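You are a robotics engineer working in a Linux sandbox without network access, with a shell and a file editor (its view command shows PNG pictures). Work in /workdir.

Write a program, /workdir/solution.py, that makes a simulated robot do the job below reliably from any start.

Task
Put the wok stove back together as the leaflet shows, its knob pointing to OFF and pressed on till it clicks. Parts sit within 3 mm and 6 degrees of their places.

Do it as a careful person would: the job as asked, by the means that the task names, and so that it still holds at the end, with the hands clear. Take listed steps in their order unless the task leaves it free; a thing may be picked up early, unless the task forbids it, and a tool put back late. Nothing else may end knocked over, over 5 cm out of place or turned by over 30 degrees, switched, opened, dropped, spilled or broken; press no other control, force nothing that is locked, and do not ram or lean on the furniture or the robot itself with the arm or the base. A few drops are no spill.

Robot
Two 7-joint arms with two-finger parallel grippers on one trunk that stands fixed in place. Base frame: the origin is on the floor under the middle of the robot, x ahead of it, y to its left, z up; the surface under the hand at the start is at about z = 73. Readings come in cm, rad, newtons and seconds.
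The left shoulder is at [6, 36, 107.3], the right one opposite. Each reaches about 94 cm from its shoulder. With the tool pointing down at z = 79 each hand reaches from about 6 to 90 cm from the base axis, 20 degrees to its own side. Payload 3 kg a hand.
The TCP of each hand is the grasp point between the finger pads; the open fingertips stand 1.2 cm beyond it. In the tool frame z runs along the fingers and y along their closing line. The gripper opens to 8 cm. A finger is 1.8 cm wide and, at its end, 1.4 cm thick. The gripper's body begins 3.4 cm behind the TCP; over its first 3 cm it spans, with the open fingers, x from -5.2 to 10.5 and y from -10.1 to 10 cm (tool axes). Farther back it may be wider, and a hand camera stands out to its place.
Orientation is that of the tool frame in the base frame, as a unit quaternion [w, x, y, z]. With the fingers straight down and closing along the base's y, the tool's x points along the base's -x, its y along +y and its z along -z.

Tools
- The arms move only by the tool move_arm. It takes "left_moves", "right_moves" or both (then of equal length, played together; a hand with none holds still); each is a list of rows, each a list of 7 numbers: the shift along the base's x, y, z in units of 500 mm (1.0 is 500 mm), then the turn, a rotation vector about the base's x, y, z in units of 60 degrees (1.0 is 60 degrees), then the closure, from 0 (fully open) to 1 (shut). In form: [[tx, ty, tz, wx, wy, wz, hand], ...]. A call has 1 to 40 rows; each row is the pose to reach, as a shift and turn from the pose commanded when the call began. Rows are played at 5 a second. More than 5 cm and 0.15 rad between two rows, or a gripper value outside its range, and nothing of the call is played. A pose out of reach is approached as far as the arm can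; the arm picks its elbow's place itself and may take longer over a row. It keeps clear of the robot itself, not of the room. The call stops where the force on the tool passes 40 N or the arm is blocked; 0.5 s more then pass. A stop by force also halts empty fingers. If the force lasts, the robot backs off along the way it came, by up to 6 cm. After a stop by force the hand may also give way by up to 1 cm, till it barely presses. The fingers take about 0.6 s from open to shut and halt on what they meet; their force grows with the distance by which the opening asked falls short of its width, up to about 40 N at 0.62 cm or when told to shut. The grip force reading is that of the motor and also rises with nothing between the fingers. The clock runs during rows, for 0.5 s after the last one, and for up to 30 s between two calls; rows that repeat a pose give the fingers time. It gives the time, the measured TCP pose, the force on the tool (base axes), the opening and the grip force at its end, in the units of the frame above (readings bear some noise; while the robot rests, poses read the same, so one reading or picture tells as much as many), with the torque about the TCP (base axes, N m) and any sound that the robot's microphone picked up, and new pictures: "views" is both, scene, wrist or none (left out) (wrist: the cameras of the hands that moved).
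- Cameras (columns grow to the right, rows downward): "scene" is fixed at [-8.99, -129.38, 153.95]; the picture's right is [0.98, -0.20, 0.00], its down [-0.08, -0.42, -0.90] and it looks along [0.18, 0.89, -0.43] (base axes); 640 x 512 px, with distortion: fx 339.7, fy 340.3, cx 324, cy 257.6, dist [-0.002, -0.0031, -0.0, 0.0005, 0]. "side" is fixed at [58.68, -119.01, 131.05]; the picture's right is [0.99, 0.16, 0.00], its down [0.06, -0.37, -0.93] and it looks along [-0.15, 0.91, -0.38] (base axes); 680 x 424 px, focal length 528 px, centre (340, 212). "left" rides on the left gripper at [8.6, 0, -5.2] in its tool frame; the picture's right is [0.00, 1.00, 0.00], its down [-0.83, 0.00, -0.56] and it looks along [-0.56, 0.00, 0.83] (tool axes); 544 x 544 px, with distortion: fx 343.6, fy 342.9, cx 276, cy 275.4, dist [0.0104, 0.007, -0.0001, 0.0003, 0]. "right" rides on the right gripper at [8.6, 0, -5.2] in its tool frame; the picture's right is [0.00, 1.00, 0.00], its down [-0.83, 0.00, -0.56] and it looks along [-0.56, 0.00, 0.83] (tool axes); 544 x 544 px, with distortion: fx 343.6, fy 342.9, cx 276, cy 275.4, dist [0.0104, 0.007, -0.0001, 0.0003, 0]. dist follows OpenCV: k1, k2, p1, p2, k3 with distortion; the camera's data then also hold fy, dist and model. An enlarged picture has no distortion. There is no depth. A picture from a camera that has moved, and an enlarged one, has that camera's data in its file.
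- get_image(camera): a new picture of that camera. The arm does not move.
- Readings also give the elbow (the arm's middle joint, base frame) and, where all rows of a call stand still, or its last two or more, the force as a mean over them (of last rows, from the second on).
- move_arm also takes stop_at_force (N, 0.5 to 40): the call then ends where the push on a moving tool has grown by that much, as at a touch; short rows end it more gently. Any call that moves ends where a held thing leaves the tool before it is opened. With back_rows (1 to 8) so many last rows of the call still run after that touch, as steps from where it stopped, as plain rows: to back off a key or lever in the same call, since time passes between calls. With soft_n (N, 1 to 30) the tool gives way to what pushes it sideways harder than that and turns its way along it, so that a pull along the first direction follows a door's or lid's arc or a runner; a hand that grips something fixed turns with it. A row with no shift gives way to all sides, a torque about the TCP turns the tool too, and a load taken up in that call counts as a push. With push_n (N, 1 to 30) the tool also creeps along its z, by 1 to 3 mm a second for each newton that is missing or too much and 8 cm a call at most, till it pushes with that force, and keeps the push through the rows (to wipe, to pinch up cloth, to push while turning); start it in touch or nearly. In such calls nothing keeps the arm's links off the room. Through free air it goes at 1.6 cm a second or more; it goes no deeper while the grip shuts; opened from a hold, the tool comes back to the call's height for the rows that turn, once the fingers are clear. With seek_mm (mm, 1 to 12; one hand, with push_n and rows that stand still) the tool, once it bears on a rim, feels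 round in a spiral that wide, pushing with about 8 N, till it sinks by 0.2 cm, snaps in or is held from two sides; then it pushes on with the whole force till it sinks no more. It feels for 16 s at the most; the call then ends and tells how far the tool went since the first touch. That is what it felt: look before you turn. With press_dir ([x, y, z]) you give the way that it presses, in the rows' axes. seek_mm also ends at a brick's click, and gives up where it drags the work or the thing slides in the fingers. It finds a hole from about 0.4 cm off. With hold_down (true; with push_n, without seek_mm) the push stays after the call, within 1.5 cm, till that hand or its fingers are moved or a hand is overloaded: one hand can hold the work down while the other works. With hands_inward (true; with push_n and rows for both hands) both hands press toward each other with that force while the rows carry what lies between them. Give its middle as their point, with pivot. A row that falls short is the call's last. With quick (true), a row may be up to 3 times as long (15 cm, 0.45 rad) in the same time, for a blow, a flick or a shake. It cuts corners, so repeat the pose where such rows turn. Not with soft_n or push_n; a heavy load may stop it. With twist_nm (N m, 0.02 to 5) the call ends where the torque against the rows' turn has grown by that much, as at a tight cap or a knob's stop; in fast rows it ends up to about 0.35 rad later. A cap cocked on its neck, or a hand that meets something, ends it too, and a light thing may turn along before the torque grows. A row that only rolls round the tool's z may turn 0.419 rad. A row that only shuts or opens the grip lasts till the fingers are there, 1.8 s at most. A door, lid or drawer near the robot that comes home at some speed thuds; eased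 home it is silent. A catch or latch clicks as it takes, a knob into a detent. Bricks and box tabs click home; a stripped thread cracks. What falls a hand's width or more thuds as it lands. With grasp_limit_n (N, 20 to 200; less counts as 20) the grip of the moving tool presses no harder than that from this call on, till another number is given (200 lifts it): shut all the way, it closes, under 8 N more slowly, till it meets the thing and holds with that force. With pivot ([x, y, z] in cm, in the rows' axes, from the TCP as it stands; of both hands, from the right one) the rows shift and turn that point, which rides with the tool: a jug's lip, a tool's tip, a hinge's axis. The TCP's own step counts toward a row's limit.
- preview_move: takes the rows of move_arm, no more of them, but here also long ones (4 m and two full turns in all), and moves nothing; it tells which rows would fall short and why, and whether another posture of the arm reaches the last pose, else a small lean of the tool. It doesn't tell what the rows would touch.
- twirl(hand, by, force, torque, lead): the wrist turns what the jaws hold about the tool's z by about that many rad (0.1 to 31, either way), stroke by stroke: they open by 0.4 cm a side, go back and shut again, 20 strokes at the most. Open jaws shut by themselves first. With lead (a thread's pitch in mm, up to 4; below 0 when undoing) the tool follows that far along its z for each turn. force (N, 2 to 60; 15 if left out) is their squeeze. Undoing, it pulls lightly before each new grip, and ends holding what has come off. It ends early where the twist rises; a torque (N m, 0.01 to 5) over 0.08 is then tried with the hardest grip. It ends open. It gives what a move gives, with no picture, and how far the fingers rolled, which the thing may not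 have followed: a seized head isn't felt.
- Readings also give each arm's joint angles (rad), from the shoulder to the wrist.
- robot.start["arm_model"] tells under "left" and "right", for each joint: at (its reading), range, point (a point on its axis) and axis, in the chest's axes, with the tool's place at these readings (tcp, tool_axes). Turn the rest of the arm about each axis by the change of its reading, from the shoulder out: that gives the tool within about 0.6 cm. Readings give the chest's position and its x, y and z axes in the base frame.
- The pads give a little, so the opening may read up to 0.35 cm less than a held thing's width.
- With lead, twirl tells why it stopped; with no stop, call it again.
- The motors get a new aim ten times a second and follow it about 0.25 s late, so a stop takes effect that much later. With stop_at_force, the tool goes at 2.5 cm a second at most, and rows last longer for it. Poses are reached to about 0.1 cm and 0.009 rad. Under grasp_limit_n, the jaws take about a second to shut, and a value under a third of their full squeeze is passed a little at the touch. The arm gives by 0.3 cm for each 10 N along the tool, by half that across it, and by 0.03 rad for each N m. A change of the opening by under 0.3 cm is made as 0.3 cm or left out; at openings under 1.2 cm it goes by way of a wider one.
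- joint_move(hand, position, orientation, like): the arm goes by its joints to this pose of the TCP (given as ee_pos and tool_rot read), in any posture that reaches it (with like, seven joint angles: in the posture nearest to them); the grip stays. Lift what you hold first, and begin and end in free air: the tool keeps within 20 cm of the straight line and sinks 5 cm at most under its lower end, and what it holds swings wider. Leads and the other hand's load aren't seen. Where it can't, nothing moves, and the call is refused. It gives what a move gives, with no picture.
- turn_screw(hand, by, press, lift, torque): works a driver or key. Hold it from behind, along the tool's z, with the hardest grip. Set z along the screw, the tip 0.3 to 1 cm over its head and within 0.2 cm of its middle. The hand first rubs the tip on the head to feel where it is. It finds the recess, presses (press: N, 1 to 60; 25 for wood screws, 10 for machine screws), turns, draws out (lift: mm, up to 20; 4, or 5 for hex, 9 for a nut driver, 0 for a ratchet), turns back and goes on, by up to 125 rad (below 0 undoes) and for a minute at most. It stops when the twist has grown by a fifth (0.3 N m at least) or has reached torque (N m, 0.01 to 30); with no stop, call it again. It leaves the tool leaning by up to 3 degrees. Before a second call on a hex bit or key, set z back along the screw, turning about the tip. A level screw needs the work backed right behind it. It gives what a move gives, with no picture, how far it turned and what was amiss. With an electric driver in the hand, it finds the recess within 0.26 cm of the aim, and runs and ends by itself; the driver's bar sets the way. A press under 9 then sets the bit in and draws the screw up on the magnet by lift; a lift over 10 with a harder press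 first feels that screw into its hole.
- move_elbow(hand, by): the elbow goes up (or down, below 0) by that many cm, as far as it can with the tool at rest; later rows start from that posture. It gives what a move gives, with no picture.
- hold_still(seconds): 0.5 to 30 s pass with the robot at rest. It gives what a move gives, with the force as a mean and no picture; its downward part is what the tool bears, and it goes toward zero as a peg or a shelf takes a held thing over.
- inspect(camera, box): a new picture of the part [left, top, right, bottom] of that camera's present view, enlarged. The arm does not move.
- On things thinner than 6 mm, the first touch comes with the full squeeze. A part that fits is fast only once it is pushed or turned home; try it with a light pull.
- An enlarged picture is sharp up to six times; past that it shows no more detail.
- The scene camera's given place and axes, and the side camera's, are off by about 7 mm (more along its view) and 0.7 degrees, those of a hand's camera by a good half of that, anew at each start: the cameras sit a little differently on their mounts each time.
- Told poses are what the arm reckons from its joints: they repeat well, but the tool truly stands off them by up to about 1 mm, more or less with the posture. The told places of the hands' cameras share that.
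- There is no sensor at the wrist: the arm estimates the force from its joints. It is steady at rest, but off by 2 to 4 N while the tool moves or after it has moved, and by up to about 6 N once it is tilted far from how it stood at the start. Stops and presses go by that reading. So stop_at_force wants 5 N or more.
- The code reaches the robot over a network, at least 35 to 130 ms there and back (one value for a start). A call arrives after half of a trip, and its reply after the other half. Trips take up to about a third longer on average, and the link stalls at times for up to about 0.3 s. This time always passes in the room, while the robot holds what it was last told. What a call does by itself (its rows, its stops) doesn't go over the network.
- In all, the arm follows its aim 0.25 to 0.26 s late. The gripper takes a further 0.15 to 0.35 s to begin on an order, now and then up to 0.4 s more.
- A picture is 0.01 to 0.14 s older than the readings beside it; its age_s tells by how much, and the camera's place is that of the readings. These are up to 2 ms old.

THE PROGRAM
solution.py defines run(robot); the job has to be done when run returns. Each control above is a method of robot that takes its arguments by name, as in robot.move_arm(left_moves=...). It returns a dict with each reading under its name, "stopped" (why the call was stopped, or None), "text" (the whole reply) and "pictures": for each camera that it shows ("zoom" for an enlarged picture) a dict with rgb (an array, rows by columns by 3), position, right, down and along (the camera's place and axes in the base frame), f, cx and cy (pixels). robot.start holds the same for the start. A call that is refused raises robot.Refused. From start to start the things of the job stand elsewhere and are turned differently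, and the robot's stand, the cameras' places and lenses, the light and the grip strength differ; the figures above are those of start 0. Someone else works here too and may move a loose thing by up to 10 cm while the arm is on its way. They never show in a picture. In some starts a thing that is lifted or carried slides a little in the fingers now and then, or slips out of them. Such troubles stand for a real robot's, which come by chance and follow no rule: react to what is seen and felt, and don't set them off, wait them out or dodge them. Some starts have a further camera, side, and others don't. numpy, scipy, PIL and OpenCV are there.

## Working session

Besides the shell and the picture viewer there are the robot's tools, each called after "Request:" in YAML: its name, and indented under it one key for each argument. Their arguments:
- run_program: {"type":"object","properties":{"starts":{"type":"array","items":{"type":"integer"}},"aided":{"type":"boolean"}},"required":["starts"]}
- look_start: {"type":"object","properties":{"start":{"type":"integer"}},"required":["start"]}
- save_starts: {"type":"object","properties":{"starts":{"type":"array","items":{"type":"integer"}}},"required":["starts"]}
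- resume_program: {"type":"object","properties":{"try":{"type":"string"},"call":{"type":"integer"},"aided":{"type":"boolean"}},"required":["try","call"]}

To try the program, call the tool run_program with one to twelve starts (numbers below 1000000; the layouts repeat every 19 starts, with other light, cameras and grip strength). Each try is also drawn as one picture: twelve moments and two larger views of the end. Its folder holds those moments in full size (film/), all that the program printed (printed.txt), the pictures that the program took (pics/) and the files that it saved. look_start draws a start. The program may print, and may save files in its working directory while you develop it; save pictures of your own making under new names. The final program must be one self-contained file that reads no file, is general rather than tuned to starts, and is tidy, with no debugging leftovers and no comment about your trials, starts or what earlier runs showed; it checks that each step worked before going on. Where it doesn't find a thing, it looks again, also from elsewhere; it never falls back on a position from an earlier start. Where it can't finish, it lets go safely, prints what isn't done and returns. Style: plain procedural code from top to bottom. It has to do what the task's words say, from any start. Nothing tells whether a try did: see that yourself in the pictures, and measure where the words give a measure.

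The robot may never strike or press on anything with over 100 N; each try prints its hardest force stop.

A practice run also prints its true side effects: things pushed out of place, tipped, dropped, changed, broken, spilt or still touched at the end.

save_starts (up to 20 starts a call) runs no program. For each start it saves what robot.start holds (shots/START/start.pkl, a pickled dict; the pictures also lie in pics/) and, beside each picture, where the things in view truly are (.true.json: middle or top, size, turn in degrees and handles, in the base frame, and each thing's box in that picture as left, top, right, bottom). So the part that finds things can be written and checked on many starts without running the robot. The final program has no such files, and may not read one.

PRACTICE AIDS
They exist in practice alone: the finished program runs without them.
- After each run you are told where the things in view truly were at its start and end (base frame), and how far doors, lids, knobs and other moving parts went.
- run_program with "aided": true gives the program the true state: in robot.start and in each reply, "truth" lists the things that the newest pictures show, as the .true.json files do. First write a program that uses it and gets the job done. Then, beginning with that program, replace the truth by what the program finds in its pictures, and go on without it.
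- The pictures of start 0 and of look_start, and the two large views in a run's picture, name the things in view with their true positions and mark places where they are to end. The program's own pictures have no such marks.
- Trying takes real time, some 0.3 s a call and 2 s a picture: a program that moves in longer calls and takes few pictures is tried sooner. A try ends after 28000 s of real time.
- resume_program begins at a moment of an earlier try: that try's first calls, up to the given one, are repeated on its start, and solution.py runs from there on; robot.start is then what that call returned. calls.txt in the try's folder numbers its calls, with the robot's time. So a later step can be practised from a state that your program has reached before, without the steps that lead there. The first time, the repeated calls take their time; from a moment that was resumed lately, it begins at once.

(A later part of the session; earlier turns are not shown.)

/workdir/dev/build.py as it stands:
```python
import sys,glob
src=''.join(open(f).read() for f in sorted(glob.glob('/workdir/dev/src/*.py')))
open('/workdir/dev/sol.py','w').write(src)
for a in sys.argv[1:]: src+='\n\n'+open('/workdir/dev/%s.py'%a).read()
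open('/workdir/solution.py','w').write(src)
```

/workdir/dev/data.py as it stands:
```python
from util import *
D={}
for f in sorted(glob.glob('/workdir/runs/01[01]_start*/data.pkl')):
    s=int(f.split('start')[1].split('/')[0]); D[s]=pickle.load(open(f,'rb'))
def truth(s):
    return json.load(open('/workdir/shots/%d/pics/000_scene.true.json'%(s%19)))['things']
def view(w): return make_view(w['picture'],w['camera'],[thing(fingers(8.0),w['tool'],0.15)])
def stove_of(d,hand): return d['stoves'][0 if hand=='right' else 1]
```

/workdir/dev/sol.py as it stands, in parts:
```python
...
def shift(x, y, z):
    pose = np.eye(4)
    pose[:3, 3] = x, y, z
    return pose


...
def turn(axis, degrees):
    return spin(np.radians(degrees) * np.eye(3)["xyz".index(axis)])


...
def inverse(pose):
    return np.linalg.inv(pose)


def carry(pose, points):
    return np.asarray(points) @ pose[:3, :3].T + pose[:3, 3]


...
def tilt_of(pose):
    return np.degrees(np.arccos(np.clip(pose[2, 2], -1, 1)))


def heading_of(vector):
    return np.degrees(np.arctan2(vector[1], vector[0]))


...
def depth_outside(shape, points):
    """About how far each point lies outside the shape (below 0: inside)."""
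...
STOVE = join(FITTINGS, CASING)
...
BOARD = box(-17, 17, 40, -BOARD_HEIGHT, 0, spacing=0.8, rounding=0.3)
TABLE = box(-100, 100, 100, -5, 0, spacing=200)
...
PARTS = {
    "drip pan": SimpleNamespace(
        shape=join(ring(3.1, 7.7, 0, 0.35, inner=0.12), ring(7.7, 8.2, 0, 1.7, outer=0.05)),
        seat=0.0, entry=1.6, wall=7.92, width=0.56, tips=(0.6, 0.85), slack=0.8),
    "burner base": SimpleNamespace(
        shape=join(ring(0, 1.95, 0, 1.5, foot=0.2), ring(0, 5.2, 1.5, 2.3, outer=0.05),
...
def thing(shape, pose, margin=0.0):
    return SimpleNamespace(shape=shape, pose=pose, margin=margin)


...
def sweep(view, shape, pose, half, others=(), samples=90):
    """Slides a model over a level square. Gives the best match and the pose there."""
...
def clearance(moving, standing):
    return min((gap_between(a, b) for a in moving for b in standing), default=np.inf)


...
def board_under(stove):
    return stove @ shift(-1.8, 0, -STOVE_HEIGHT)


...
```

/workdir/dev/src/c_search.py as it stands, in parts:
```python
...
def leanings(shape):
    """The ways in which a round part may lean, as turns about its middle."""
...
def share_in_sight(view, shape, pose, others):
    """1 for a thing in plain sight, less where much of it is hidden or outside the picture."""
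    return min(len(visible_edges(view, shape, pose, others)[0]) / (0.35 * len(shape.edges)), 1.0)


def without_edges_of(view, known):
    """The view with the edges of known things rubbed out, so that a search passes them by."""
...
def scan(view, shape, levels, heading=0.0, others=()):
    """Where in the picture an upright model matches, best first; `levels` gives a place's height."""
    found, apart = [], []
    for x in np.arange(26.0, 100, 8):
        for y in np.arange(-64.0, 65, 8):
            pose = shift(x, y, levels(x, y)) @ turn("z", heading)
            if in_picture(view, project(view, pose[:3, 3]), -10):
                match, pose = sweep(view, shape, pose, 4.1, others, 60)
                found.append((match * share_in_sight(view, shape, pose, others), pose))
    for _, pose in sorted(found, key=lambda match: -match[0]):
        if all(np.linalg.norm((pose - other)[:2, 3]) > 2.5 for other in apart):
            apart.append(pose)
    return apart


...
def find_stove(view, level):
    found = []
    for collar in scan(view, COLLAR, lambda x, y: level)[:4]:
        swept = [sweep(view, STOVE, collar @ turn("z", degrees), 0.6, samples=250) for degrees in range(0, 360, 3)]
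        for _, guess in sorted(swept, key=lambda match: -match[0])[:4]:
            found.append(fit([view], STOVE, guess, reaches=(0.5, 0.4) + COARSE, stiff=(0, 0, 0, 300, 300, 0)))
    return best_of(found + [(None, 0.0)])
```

View /tmp/a.png

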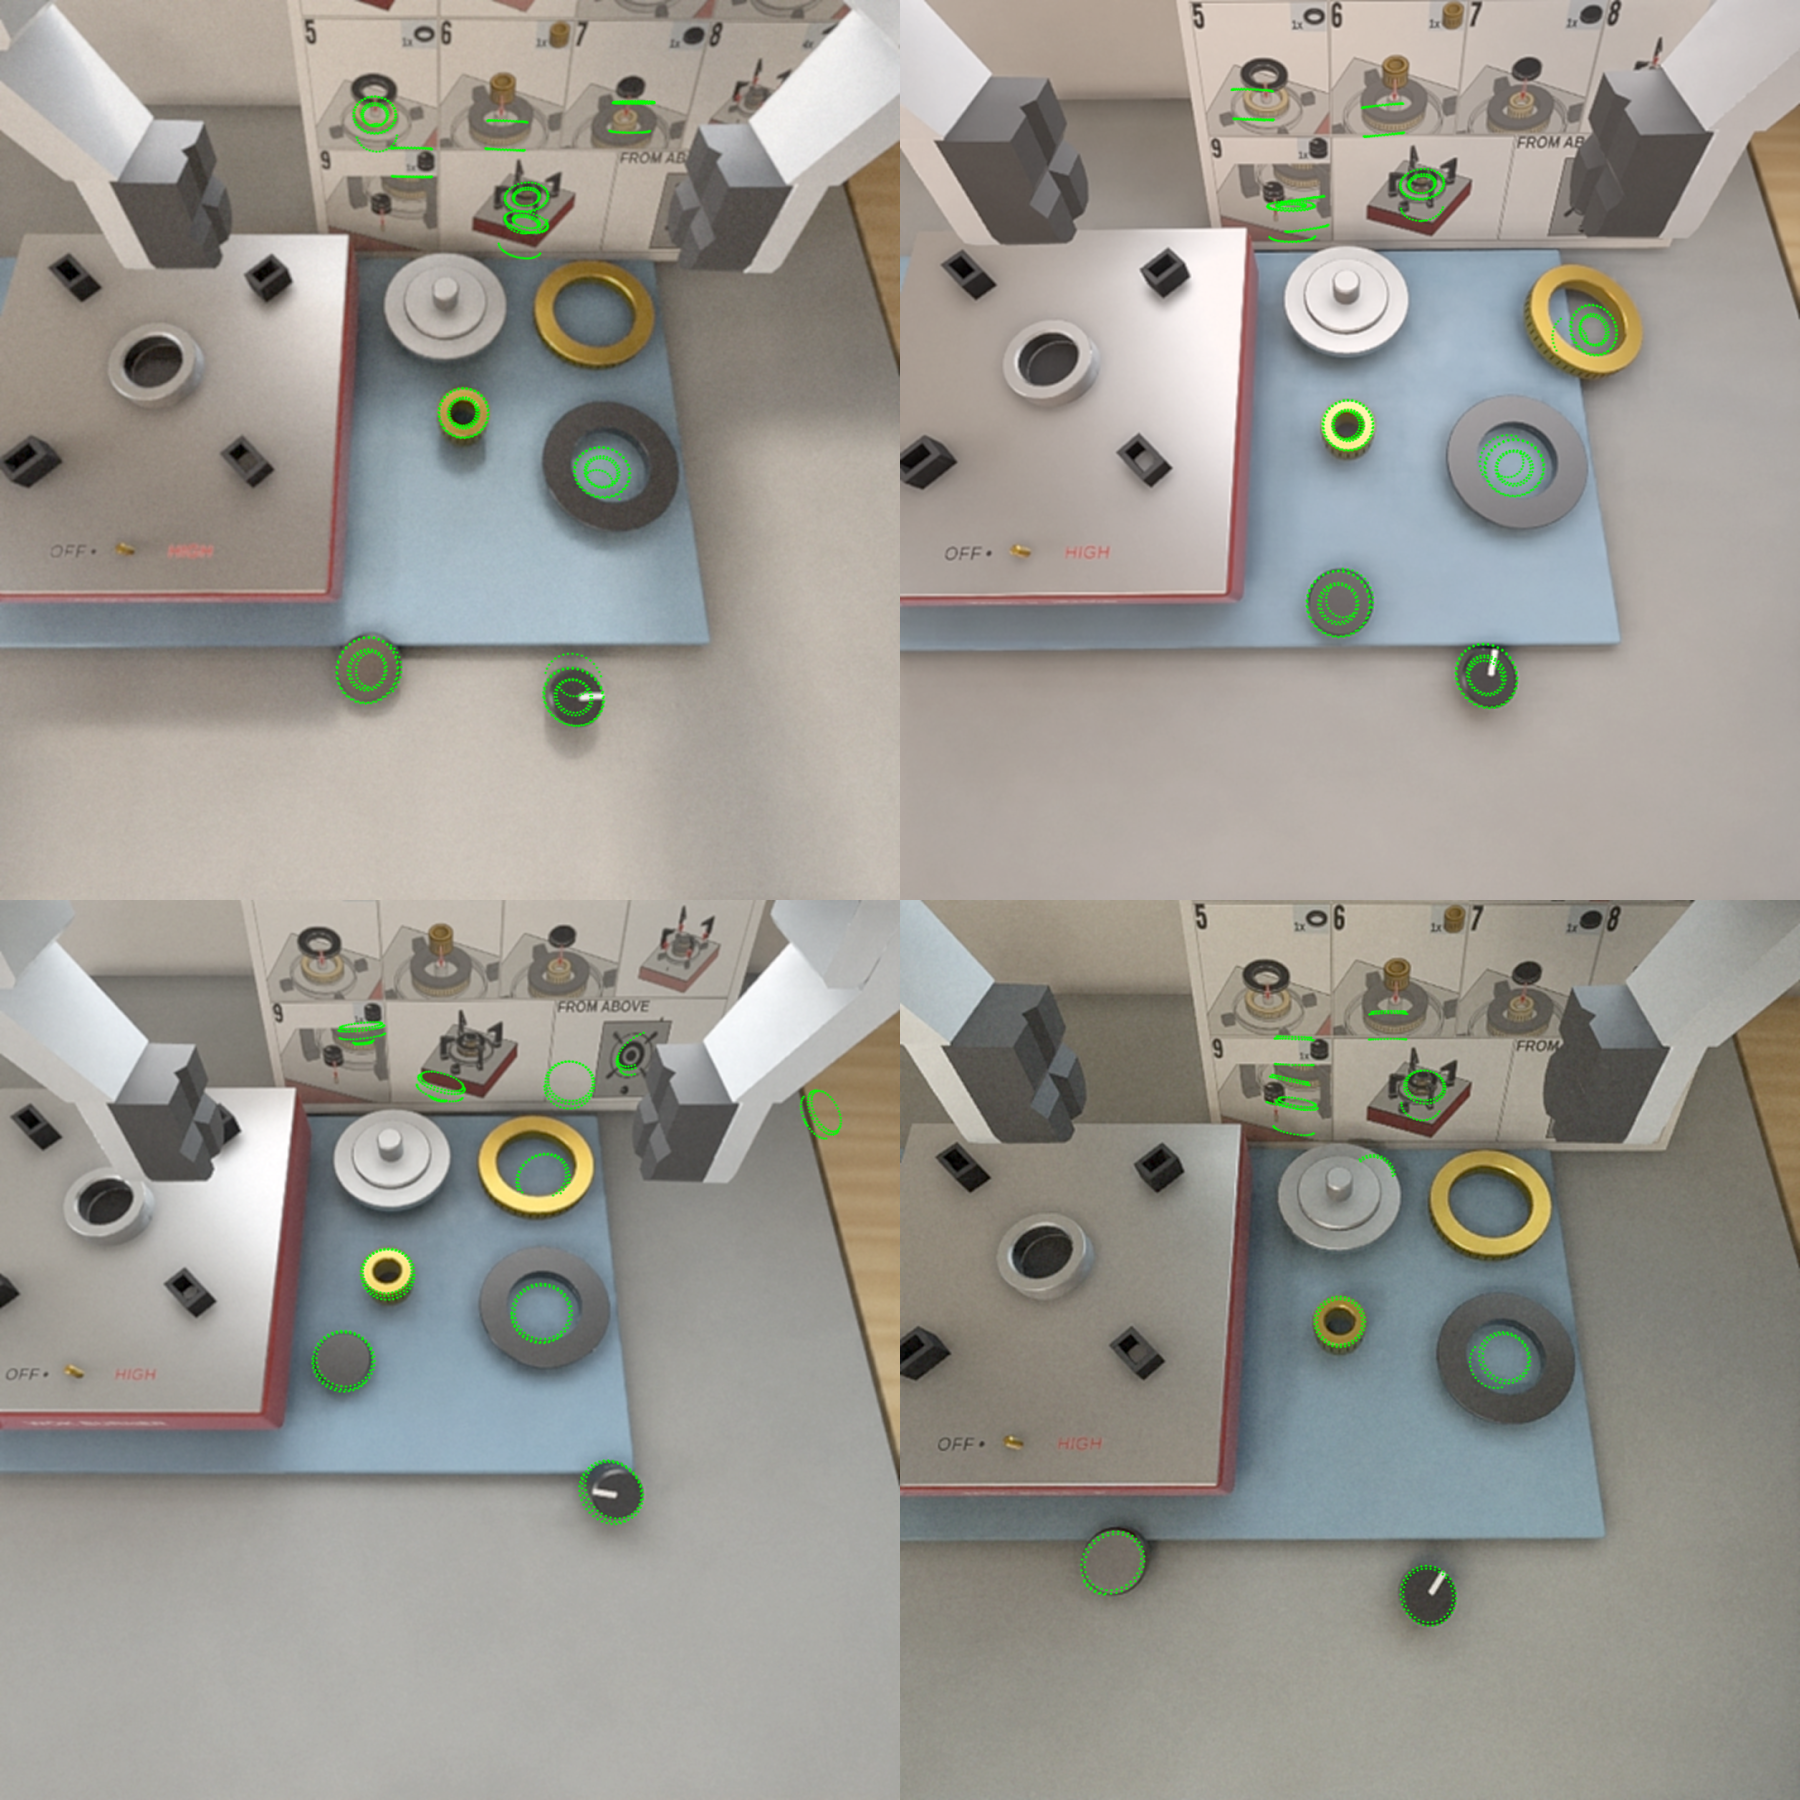

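```bash
cd /workdir && python3 - <<'E'
p='dev/src/c_search.py'
s=open(p).read()
s=s.replace("np.arange(26.0, 100, 8)","np.arange(28.0, 96, 8)")
s=s.replace('''    for _, pose in sorted(found, key=lambda match: -match[0]):
        if all(np.linalg.norm((pose - other)[:2, 3]) > 2.5 for other in apart):
            apart.append(pose)
''','''    for match, pose in sorted(found, key=lambda match: -match[0]):
        if all(np.linalg.norm((pose - other)[:2, 3]) > 2.5 for _, other in apart):
            apart.append((match, pose))
''').replace("for collar in scan","for _, collar in scan")
open(p,'w').write(s)
E
cat > dev/t6.py <<'E'
from data import *
for s,d in D.items():
    if s%2!=int(sys.argv[1]): continue
    T=truth(s); known=[]
    for w in d['views']:
        if w['kind']!='wide': continue
        v=view(w); S=stove_of(d,w['hand']); S=shift(*S[:3,3])@turn('z',heading_of(S[:3,0])); B=board_under(S)
        fixed=[thing(TABLE,B@shift(0,0,-1.2)),thing(BOARD,B),thing(STOVE,S)]
        line='%d %s'%(s,w['hand'][0]); t0=time.time()
        def level(x,y): return B[2,3]-(0 if depth_outside(BOARD,carry(inverse(B),[[x,y,B[2,3]-.5]]))[0]<0 else 1.2)
        for t in T:
            n=t['name']
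            if n not in PARTS or t.get('done'): continue
            sh=PARTS[n].shape; c=np.array(t['centre']); h=t['size'][2]; sup=n=='wok support'
            standing=fixed+known; others=standing[2:]
            res=[r for r in scan(without_edges_of(v,standing[1:]),sh,level,0,others)[:14] if clearance([thing(sh,r[1])],others)>-0.8]
            if not sup: res=sorted([max((sweep(v,sh,p@L,1.2,others) for L in leanings(sh) if tilt_of(L)<30),key=lambda r:r[0]) for _,p in res[:8]],key=lambda r:-r[0]*share_in_sight(v,sh,r[1],others)) if len(sys.argv)>2 else res
            cs=[np.array(u['centre'])+[1.2*sup,0,0] for u in T if u['name']==n]
            e=[min(np.linalg.norm((carry(p,[0,0,h/2])-c)[:2]) for c in cs) for _,p in res]
            good=[i for i,x in enumerate(e) if x<1.5]; bad=[r[0] for r,x in zip(res,e) if x>=1.5]
            if good: known.append(thing(sh,res[good[0]][1])); t['done']=True; line+=' | %s %.2f/%.2f #%d'%(n[-5:],res[good[0]][0],max(bad+[0]),good[0])
            else: line+=' | (%s %.2f)'%(n[-5:],max(bad+[0]))
        print(line,'%.1fs'%(time.time()-t0),flush=True)
    miss=[t['name'] for t in T if t['name'] in PARTS and not t.get('done')]
    if miss: print(s,'MISSING',miss)
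E
python3 dev/build.py; cd dev; (OMP_NUM_THREADS=1 python3 t6.py 0 > /tmp/o0 & OMP_NUM_THREADS=1 python3 t6.py 1 > /tmp/o1; wait); cat /tmp/o0 /tmp/o1 | sed 's/| (pport [0-9.]*) | (pport [0-9.]*) | (pport [0-9.]*) //'
```

```text
20 r | (p pan 0.46) |  base 0.75/0.79 #1 |  ring 0.91/0.63 #0 | g cap 0.86/0.40 #0 | crown 0.84/0.53 #0 | e cap 0.82/0.85 #1 | (pport 0.47) |  knob 0.79/0.45 #0 4.7s
20 l | p pan 0.76/0.24 #0 | pport 0.72/0.31 #0 | pport 0.59/0.31 #0 | pport 0.41/0.31 #0 | pport 0.40/0.31 #0 3.5s
22 r | (p pan 0.40) |  base 0.76/0.76 #0 |  ring 0.91/0.58 #0 | g cap 0.69/0.52 #0 | crown 0.85/0.48 #0 | e cap 0.73/0.81 #1 | (pport 0.54) |  knob 0.76/0.49 #0 4.7s
22 l | p pan 0.76/0.30 #0 | pport 0.57/0.30 #0 | pport 0.47/0.30 #0 | pport 0.44/0.30 #0 | pport 0.42/0.30 #0 3.0s
24 r | (p pan 0.57) |  base 0.80/0.73 #0 |  ring 0.88/0.59 #0 | g cap 0.65/0.42 #0 | crown 0.86/0.41 #0 | e cap 0.70/0.72 #1 | (pport 0.47) |  knob 0.66/0.43 #0 6.0s
24 l | p pan 0.70/0.30 #0 | pport 0.78/0.47 #0 | pport 0.46/0.57 #1 | pport 0.26/0.57 #4 | (pport 0.57) 4.4s
24 MISSING ['wok support']
26 r | (p pan 0.53) |  base 0.83/0.76 #0 |  ring 0.90/0.59 #0 | g cap 0.79/0.52 #0 | crown 0.87/0.51 #0 | e cap 0.93/0.66 #0 | (pport 0.46) |  knob 0.63/0.54 #0 7.6s
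26 l | p pan 0.77/0.23 #0 | pport 0.53/0.36 #0 | pport 0.49/0.36 #0 | pport 0.47/0.36 #0 | pport 0.46/0.36 #0 5.0s
28 r | (p pan 0.42) |  base 0.80/0.73 #0 |  ring 0.90/0.55 #0 | g cap 0.85/0.44 #0 | crown 0.84/0.49 #0 | e cap 0.80/0.72 #0 | (pport 0.38) |  knob 0.82/0.47 #0 6.7s
28 l | p pan 0.83/0.28 #0 | pport 0.67/0.53 #0 | pport 0.53/0.56 #1 | pport 0.48/0.56 #2 | pport 0.46/0.56 #2 3.5s
30 r | (p pan 0.43) |  base 0.77/0.73 #0 |  ring 0.87/0.51 #0 | g cap 0.83/0.47 #0 | crown 0.82/0.48 #0 | e cap 0.87/0.59 #0 | (pport 0.39) |  knob 0.67/0.47 #0 4.3s
30 l | p pan 0.74/0.35 #0 | pport 0.51/0.67 #2 | pport 0.47/0.67 #3 | pport 0.45/0.67 #3 | pport 0.33/0.67 #3 2.7s
32 r | (p pan 0.51) |  base 0.80/0.76 #0 |  ring 0.90/0.55 #0 | g cap 0.64/0.37 #0 | crown 0.85/0.52 #0 | e cap 0.65/0.81 #1 | (pport 0.43) |  knob 0.73/0.50 #0 4.3s
32 l | p pan 0.78/0.29 #0 | pport 0.54/0.36 #0 | pport 0.45/0.36 #0 | pport 0.45/0.36 #0 | pport 0.42/0.36 #0 3.4s
34 r | (p pan 0.47) |  base 0.79/0.73 #0 |  ring 0.89/0.55 #0 | g cap 0.62/0.41 #0 | crown 0.86/0.51 #0 | e cap 0.75/0.82 #1 | (pport 0.54) |  knob 0.79/0.45 #0 8.2s
34 l | p pan 0.69/0.28 #0 | pport 0.70/0.33 #0 | pport 0.54/0.33 #0 | pport 0.49/0.33 #0 | pport 0.45/0.33 #0 2.6s
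36 r | (p pan 0.45) |  base 0.75/0.73 #0 |  ring 0.86/0.49 #0 | g cap 0.77/0.35 #0 | crown 0.79/0.45 #0 | e cap 0.82/0.74 #0 | (pport 0.62) |  knob 0.74/0.46 #0 4.1s
36 l | p pan 0.83/0.22 #0 | pport 0.65/0.29 #0 | pport 0.55/0.29 #0 | pport 0.54/0.29 #0 | pport 0.45/0.29 #0 2.7s
19 r | (p pan 0.36) |  base 0.73/0.72 #0 |  ring 0.86/0.59 #0 | g cap 0.83/0.33 #0 | crown 0.77/0.42 #0 | e cap 0.64/0.69 #1 | (pport 0.41) |  knob 0.77/0.45 #0 6.1s
19 l | p pan 0.76/0.27 #0 | pport 0.62/0.36 #0 | pport 0.56/0.36 #0 | pport 0.47/0.36 #0 | pport 0.43/0.36 #0 3.7s
21 r | (p pan 0.42) |  base 0.82/0.75 #0 |  ring 0.89/0.58 #0 | g cap 0.76/0.49 #0 | crown 0.85/0.42 #0 | e cap 0.81/0.58 #0 | (pport 0.49) |  knob 0.62/0.49 #0 4.6s
21 l | p pan 0.89/0.30 #0 | pport 0.67/0.37 #0 | pport 0.58/0.37 #0 | pport 0.42/0.37 #0 | pport 0.39/0.37 #0 2.6s
23 r | (p pan 0.41) |  base 0.82/0.76 #0 |  ring 0.91/0.57 #0 | g cap 0.83/0.50 #0 | crown 0.42/0.48 #2 | e cap 0.78/0.70 #0 | (pport 0.55) |  knob 0.78/0.60 #0 4.5s
23 l | p pan 0.75/0.29 #0 | pport 0.70/0.35 #0 | pport 0.58/0.35 #0 | pport 0.41/0.35 #0 | pport 0.37/0.35 #0 2.6s
25 r | (p pan 0.45) |  base 0.75/0.76 #1 |  ring 0.90/0.66 #0 | g cap 0.85/0.42 #0 | crown 0.84/0.58 #0 | e cap 0.94/0.65 #0 | (pport 0.68) |  knob 0.71/0.52 #0 5.2s
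25 l | p pan 0.83/0.29 #0 | pport 0.76/0.36 #0 | pport 0.58/0.36 #0 | pport 0.45/0.36 #0 | pport 0.39/0.36 #0 4.3s
27 r | (p pan 0.41) |  base 0.83/0.74 #0 |  ring 0.88/0.61 #0 | g cap 0.90/0.38 #0 | crown 0.84/0.54 #0 | e cap 0.88/0.86 #0 | (pport 0.54) |  knob 0.80/0.54 #0 6.0s
27 l | p pan 0.78/0.30 #0 | pport 0.72/0.36 #0 | pport 0.58/0.36 #0 | pport 0.45/0.36 #0 | pport 0.39/0.36 #0 2.5s
29 r | (p pan 0.47) |  base 0.79/0.76 #0 |  ring 0.90/0.53 #0 | g cap 0.74/0.39 #0 | crown 0.86/0.59 #0 | e cap 0.76/0.71 #0 | (pport 0.66) |  knob 0.57/0.52 #0 4.3s
29 l | p pan 0.79/0.21 #0 | pport 0.68/0.33 #0 | pport 0.49/0.33 #0 | pport 0.45/0.33 #0 | pport 0.40/0.33 #0 2.9s
31 r | (p pan 0.38) |  base 0.82/0.73 #0 |  ring 0.84/0.40 #0 | g cap 0.52/0.37 #0 | crown 0.82/0.44 #0 | e cap 0.72/0.75 #1 | (pport 0.45) |  knob 0.67/0.45 #0 4.7s
31 l | p pan 0.83/0.37 #0 | pport 0.61/0.49 #0 | pport 0.54/0.49 #0 | pport 0.48/0.49 #1 | pport 0.43/0.49 #1 2.9s
33 r | (p pan 0.35) |  base 0.77/0.75 #0 |  ring 0.88/0.48 #0 | g cap 0.77/0.35 #0 | crown 0.81/0.41 #0 | e cap 0.62/0.63 #1 | (pport 0.42) |  knob 0.76/0.45 #0 4.6s
33 l | p pan 0.81/0.37 #0 | pport 0.63/0.39 #0 | pport 0.53/0.39 #0 | pport 0.47/0.39 #0 | pport 0.44/0.39 #0 2.5s
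35 r | (p pan 0.40) |  base 0.77/0.76 #0 |  ring 0.90/0.60 #0 | g cap 0.68/0.47 #0 | crown 0.87/0.48 #0 | e cap 0.72/0.78 #1 | (pport 0.51) |  knob 0.73/0.52 #0 4.0s
35 l | p pan 0.78/0.32 #0 | pport 0.62/0.36 #0 | pport 0.55/0.36 #0 | pport 0.44/0.36 #0 | pport 0.40/0.36 #0 2.5s
37 r | (p pan 0.43) |  base 0.84/0.65 #0 |  ring 0.80/0.62 #0 | g cap 0.81/0.52 #0 | crown 0.87/0.46 #0 | e cap 0.92/0.59 #0 | (pport 0.46) |  knob 0.65/0.48 #0 4.1s
37 l | p pan 0.70/0.35 #0 | pport 0.70/0.32 #0 | pport 0.56/0.32 #0 | pport 0.52/0.32 #0 | pport 0.43/0.32 #0 2.4s
```

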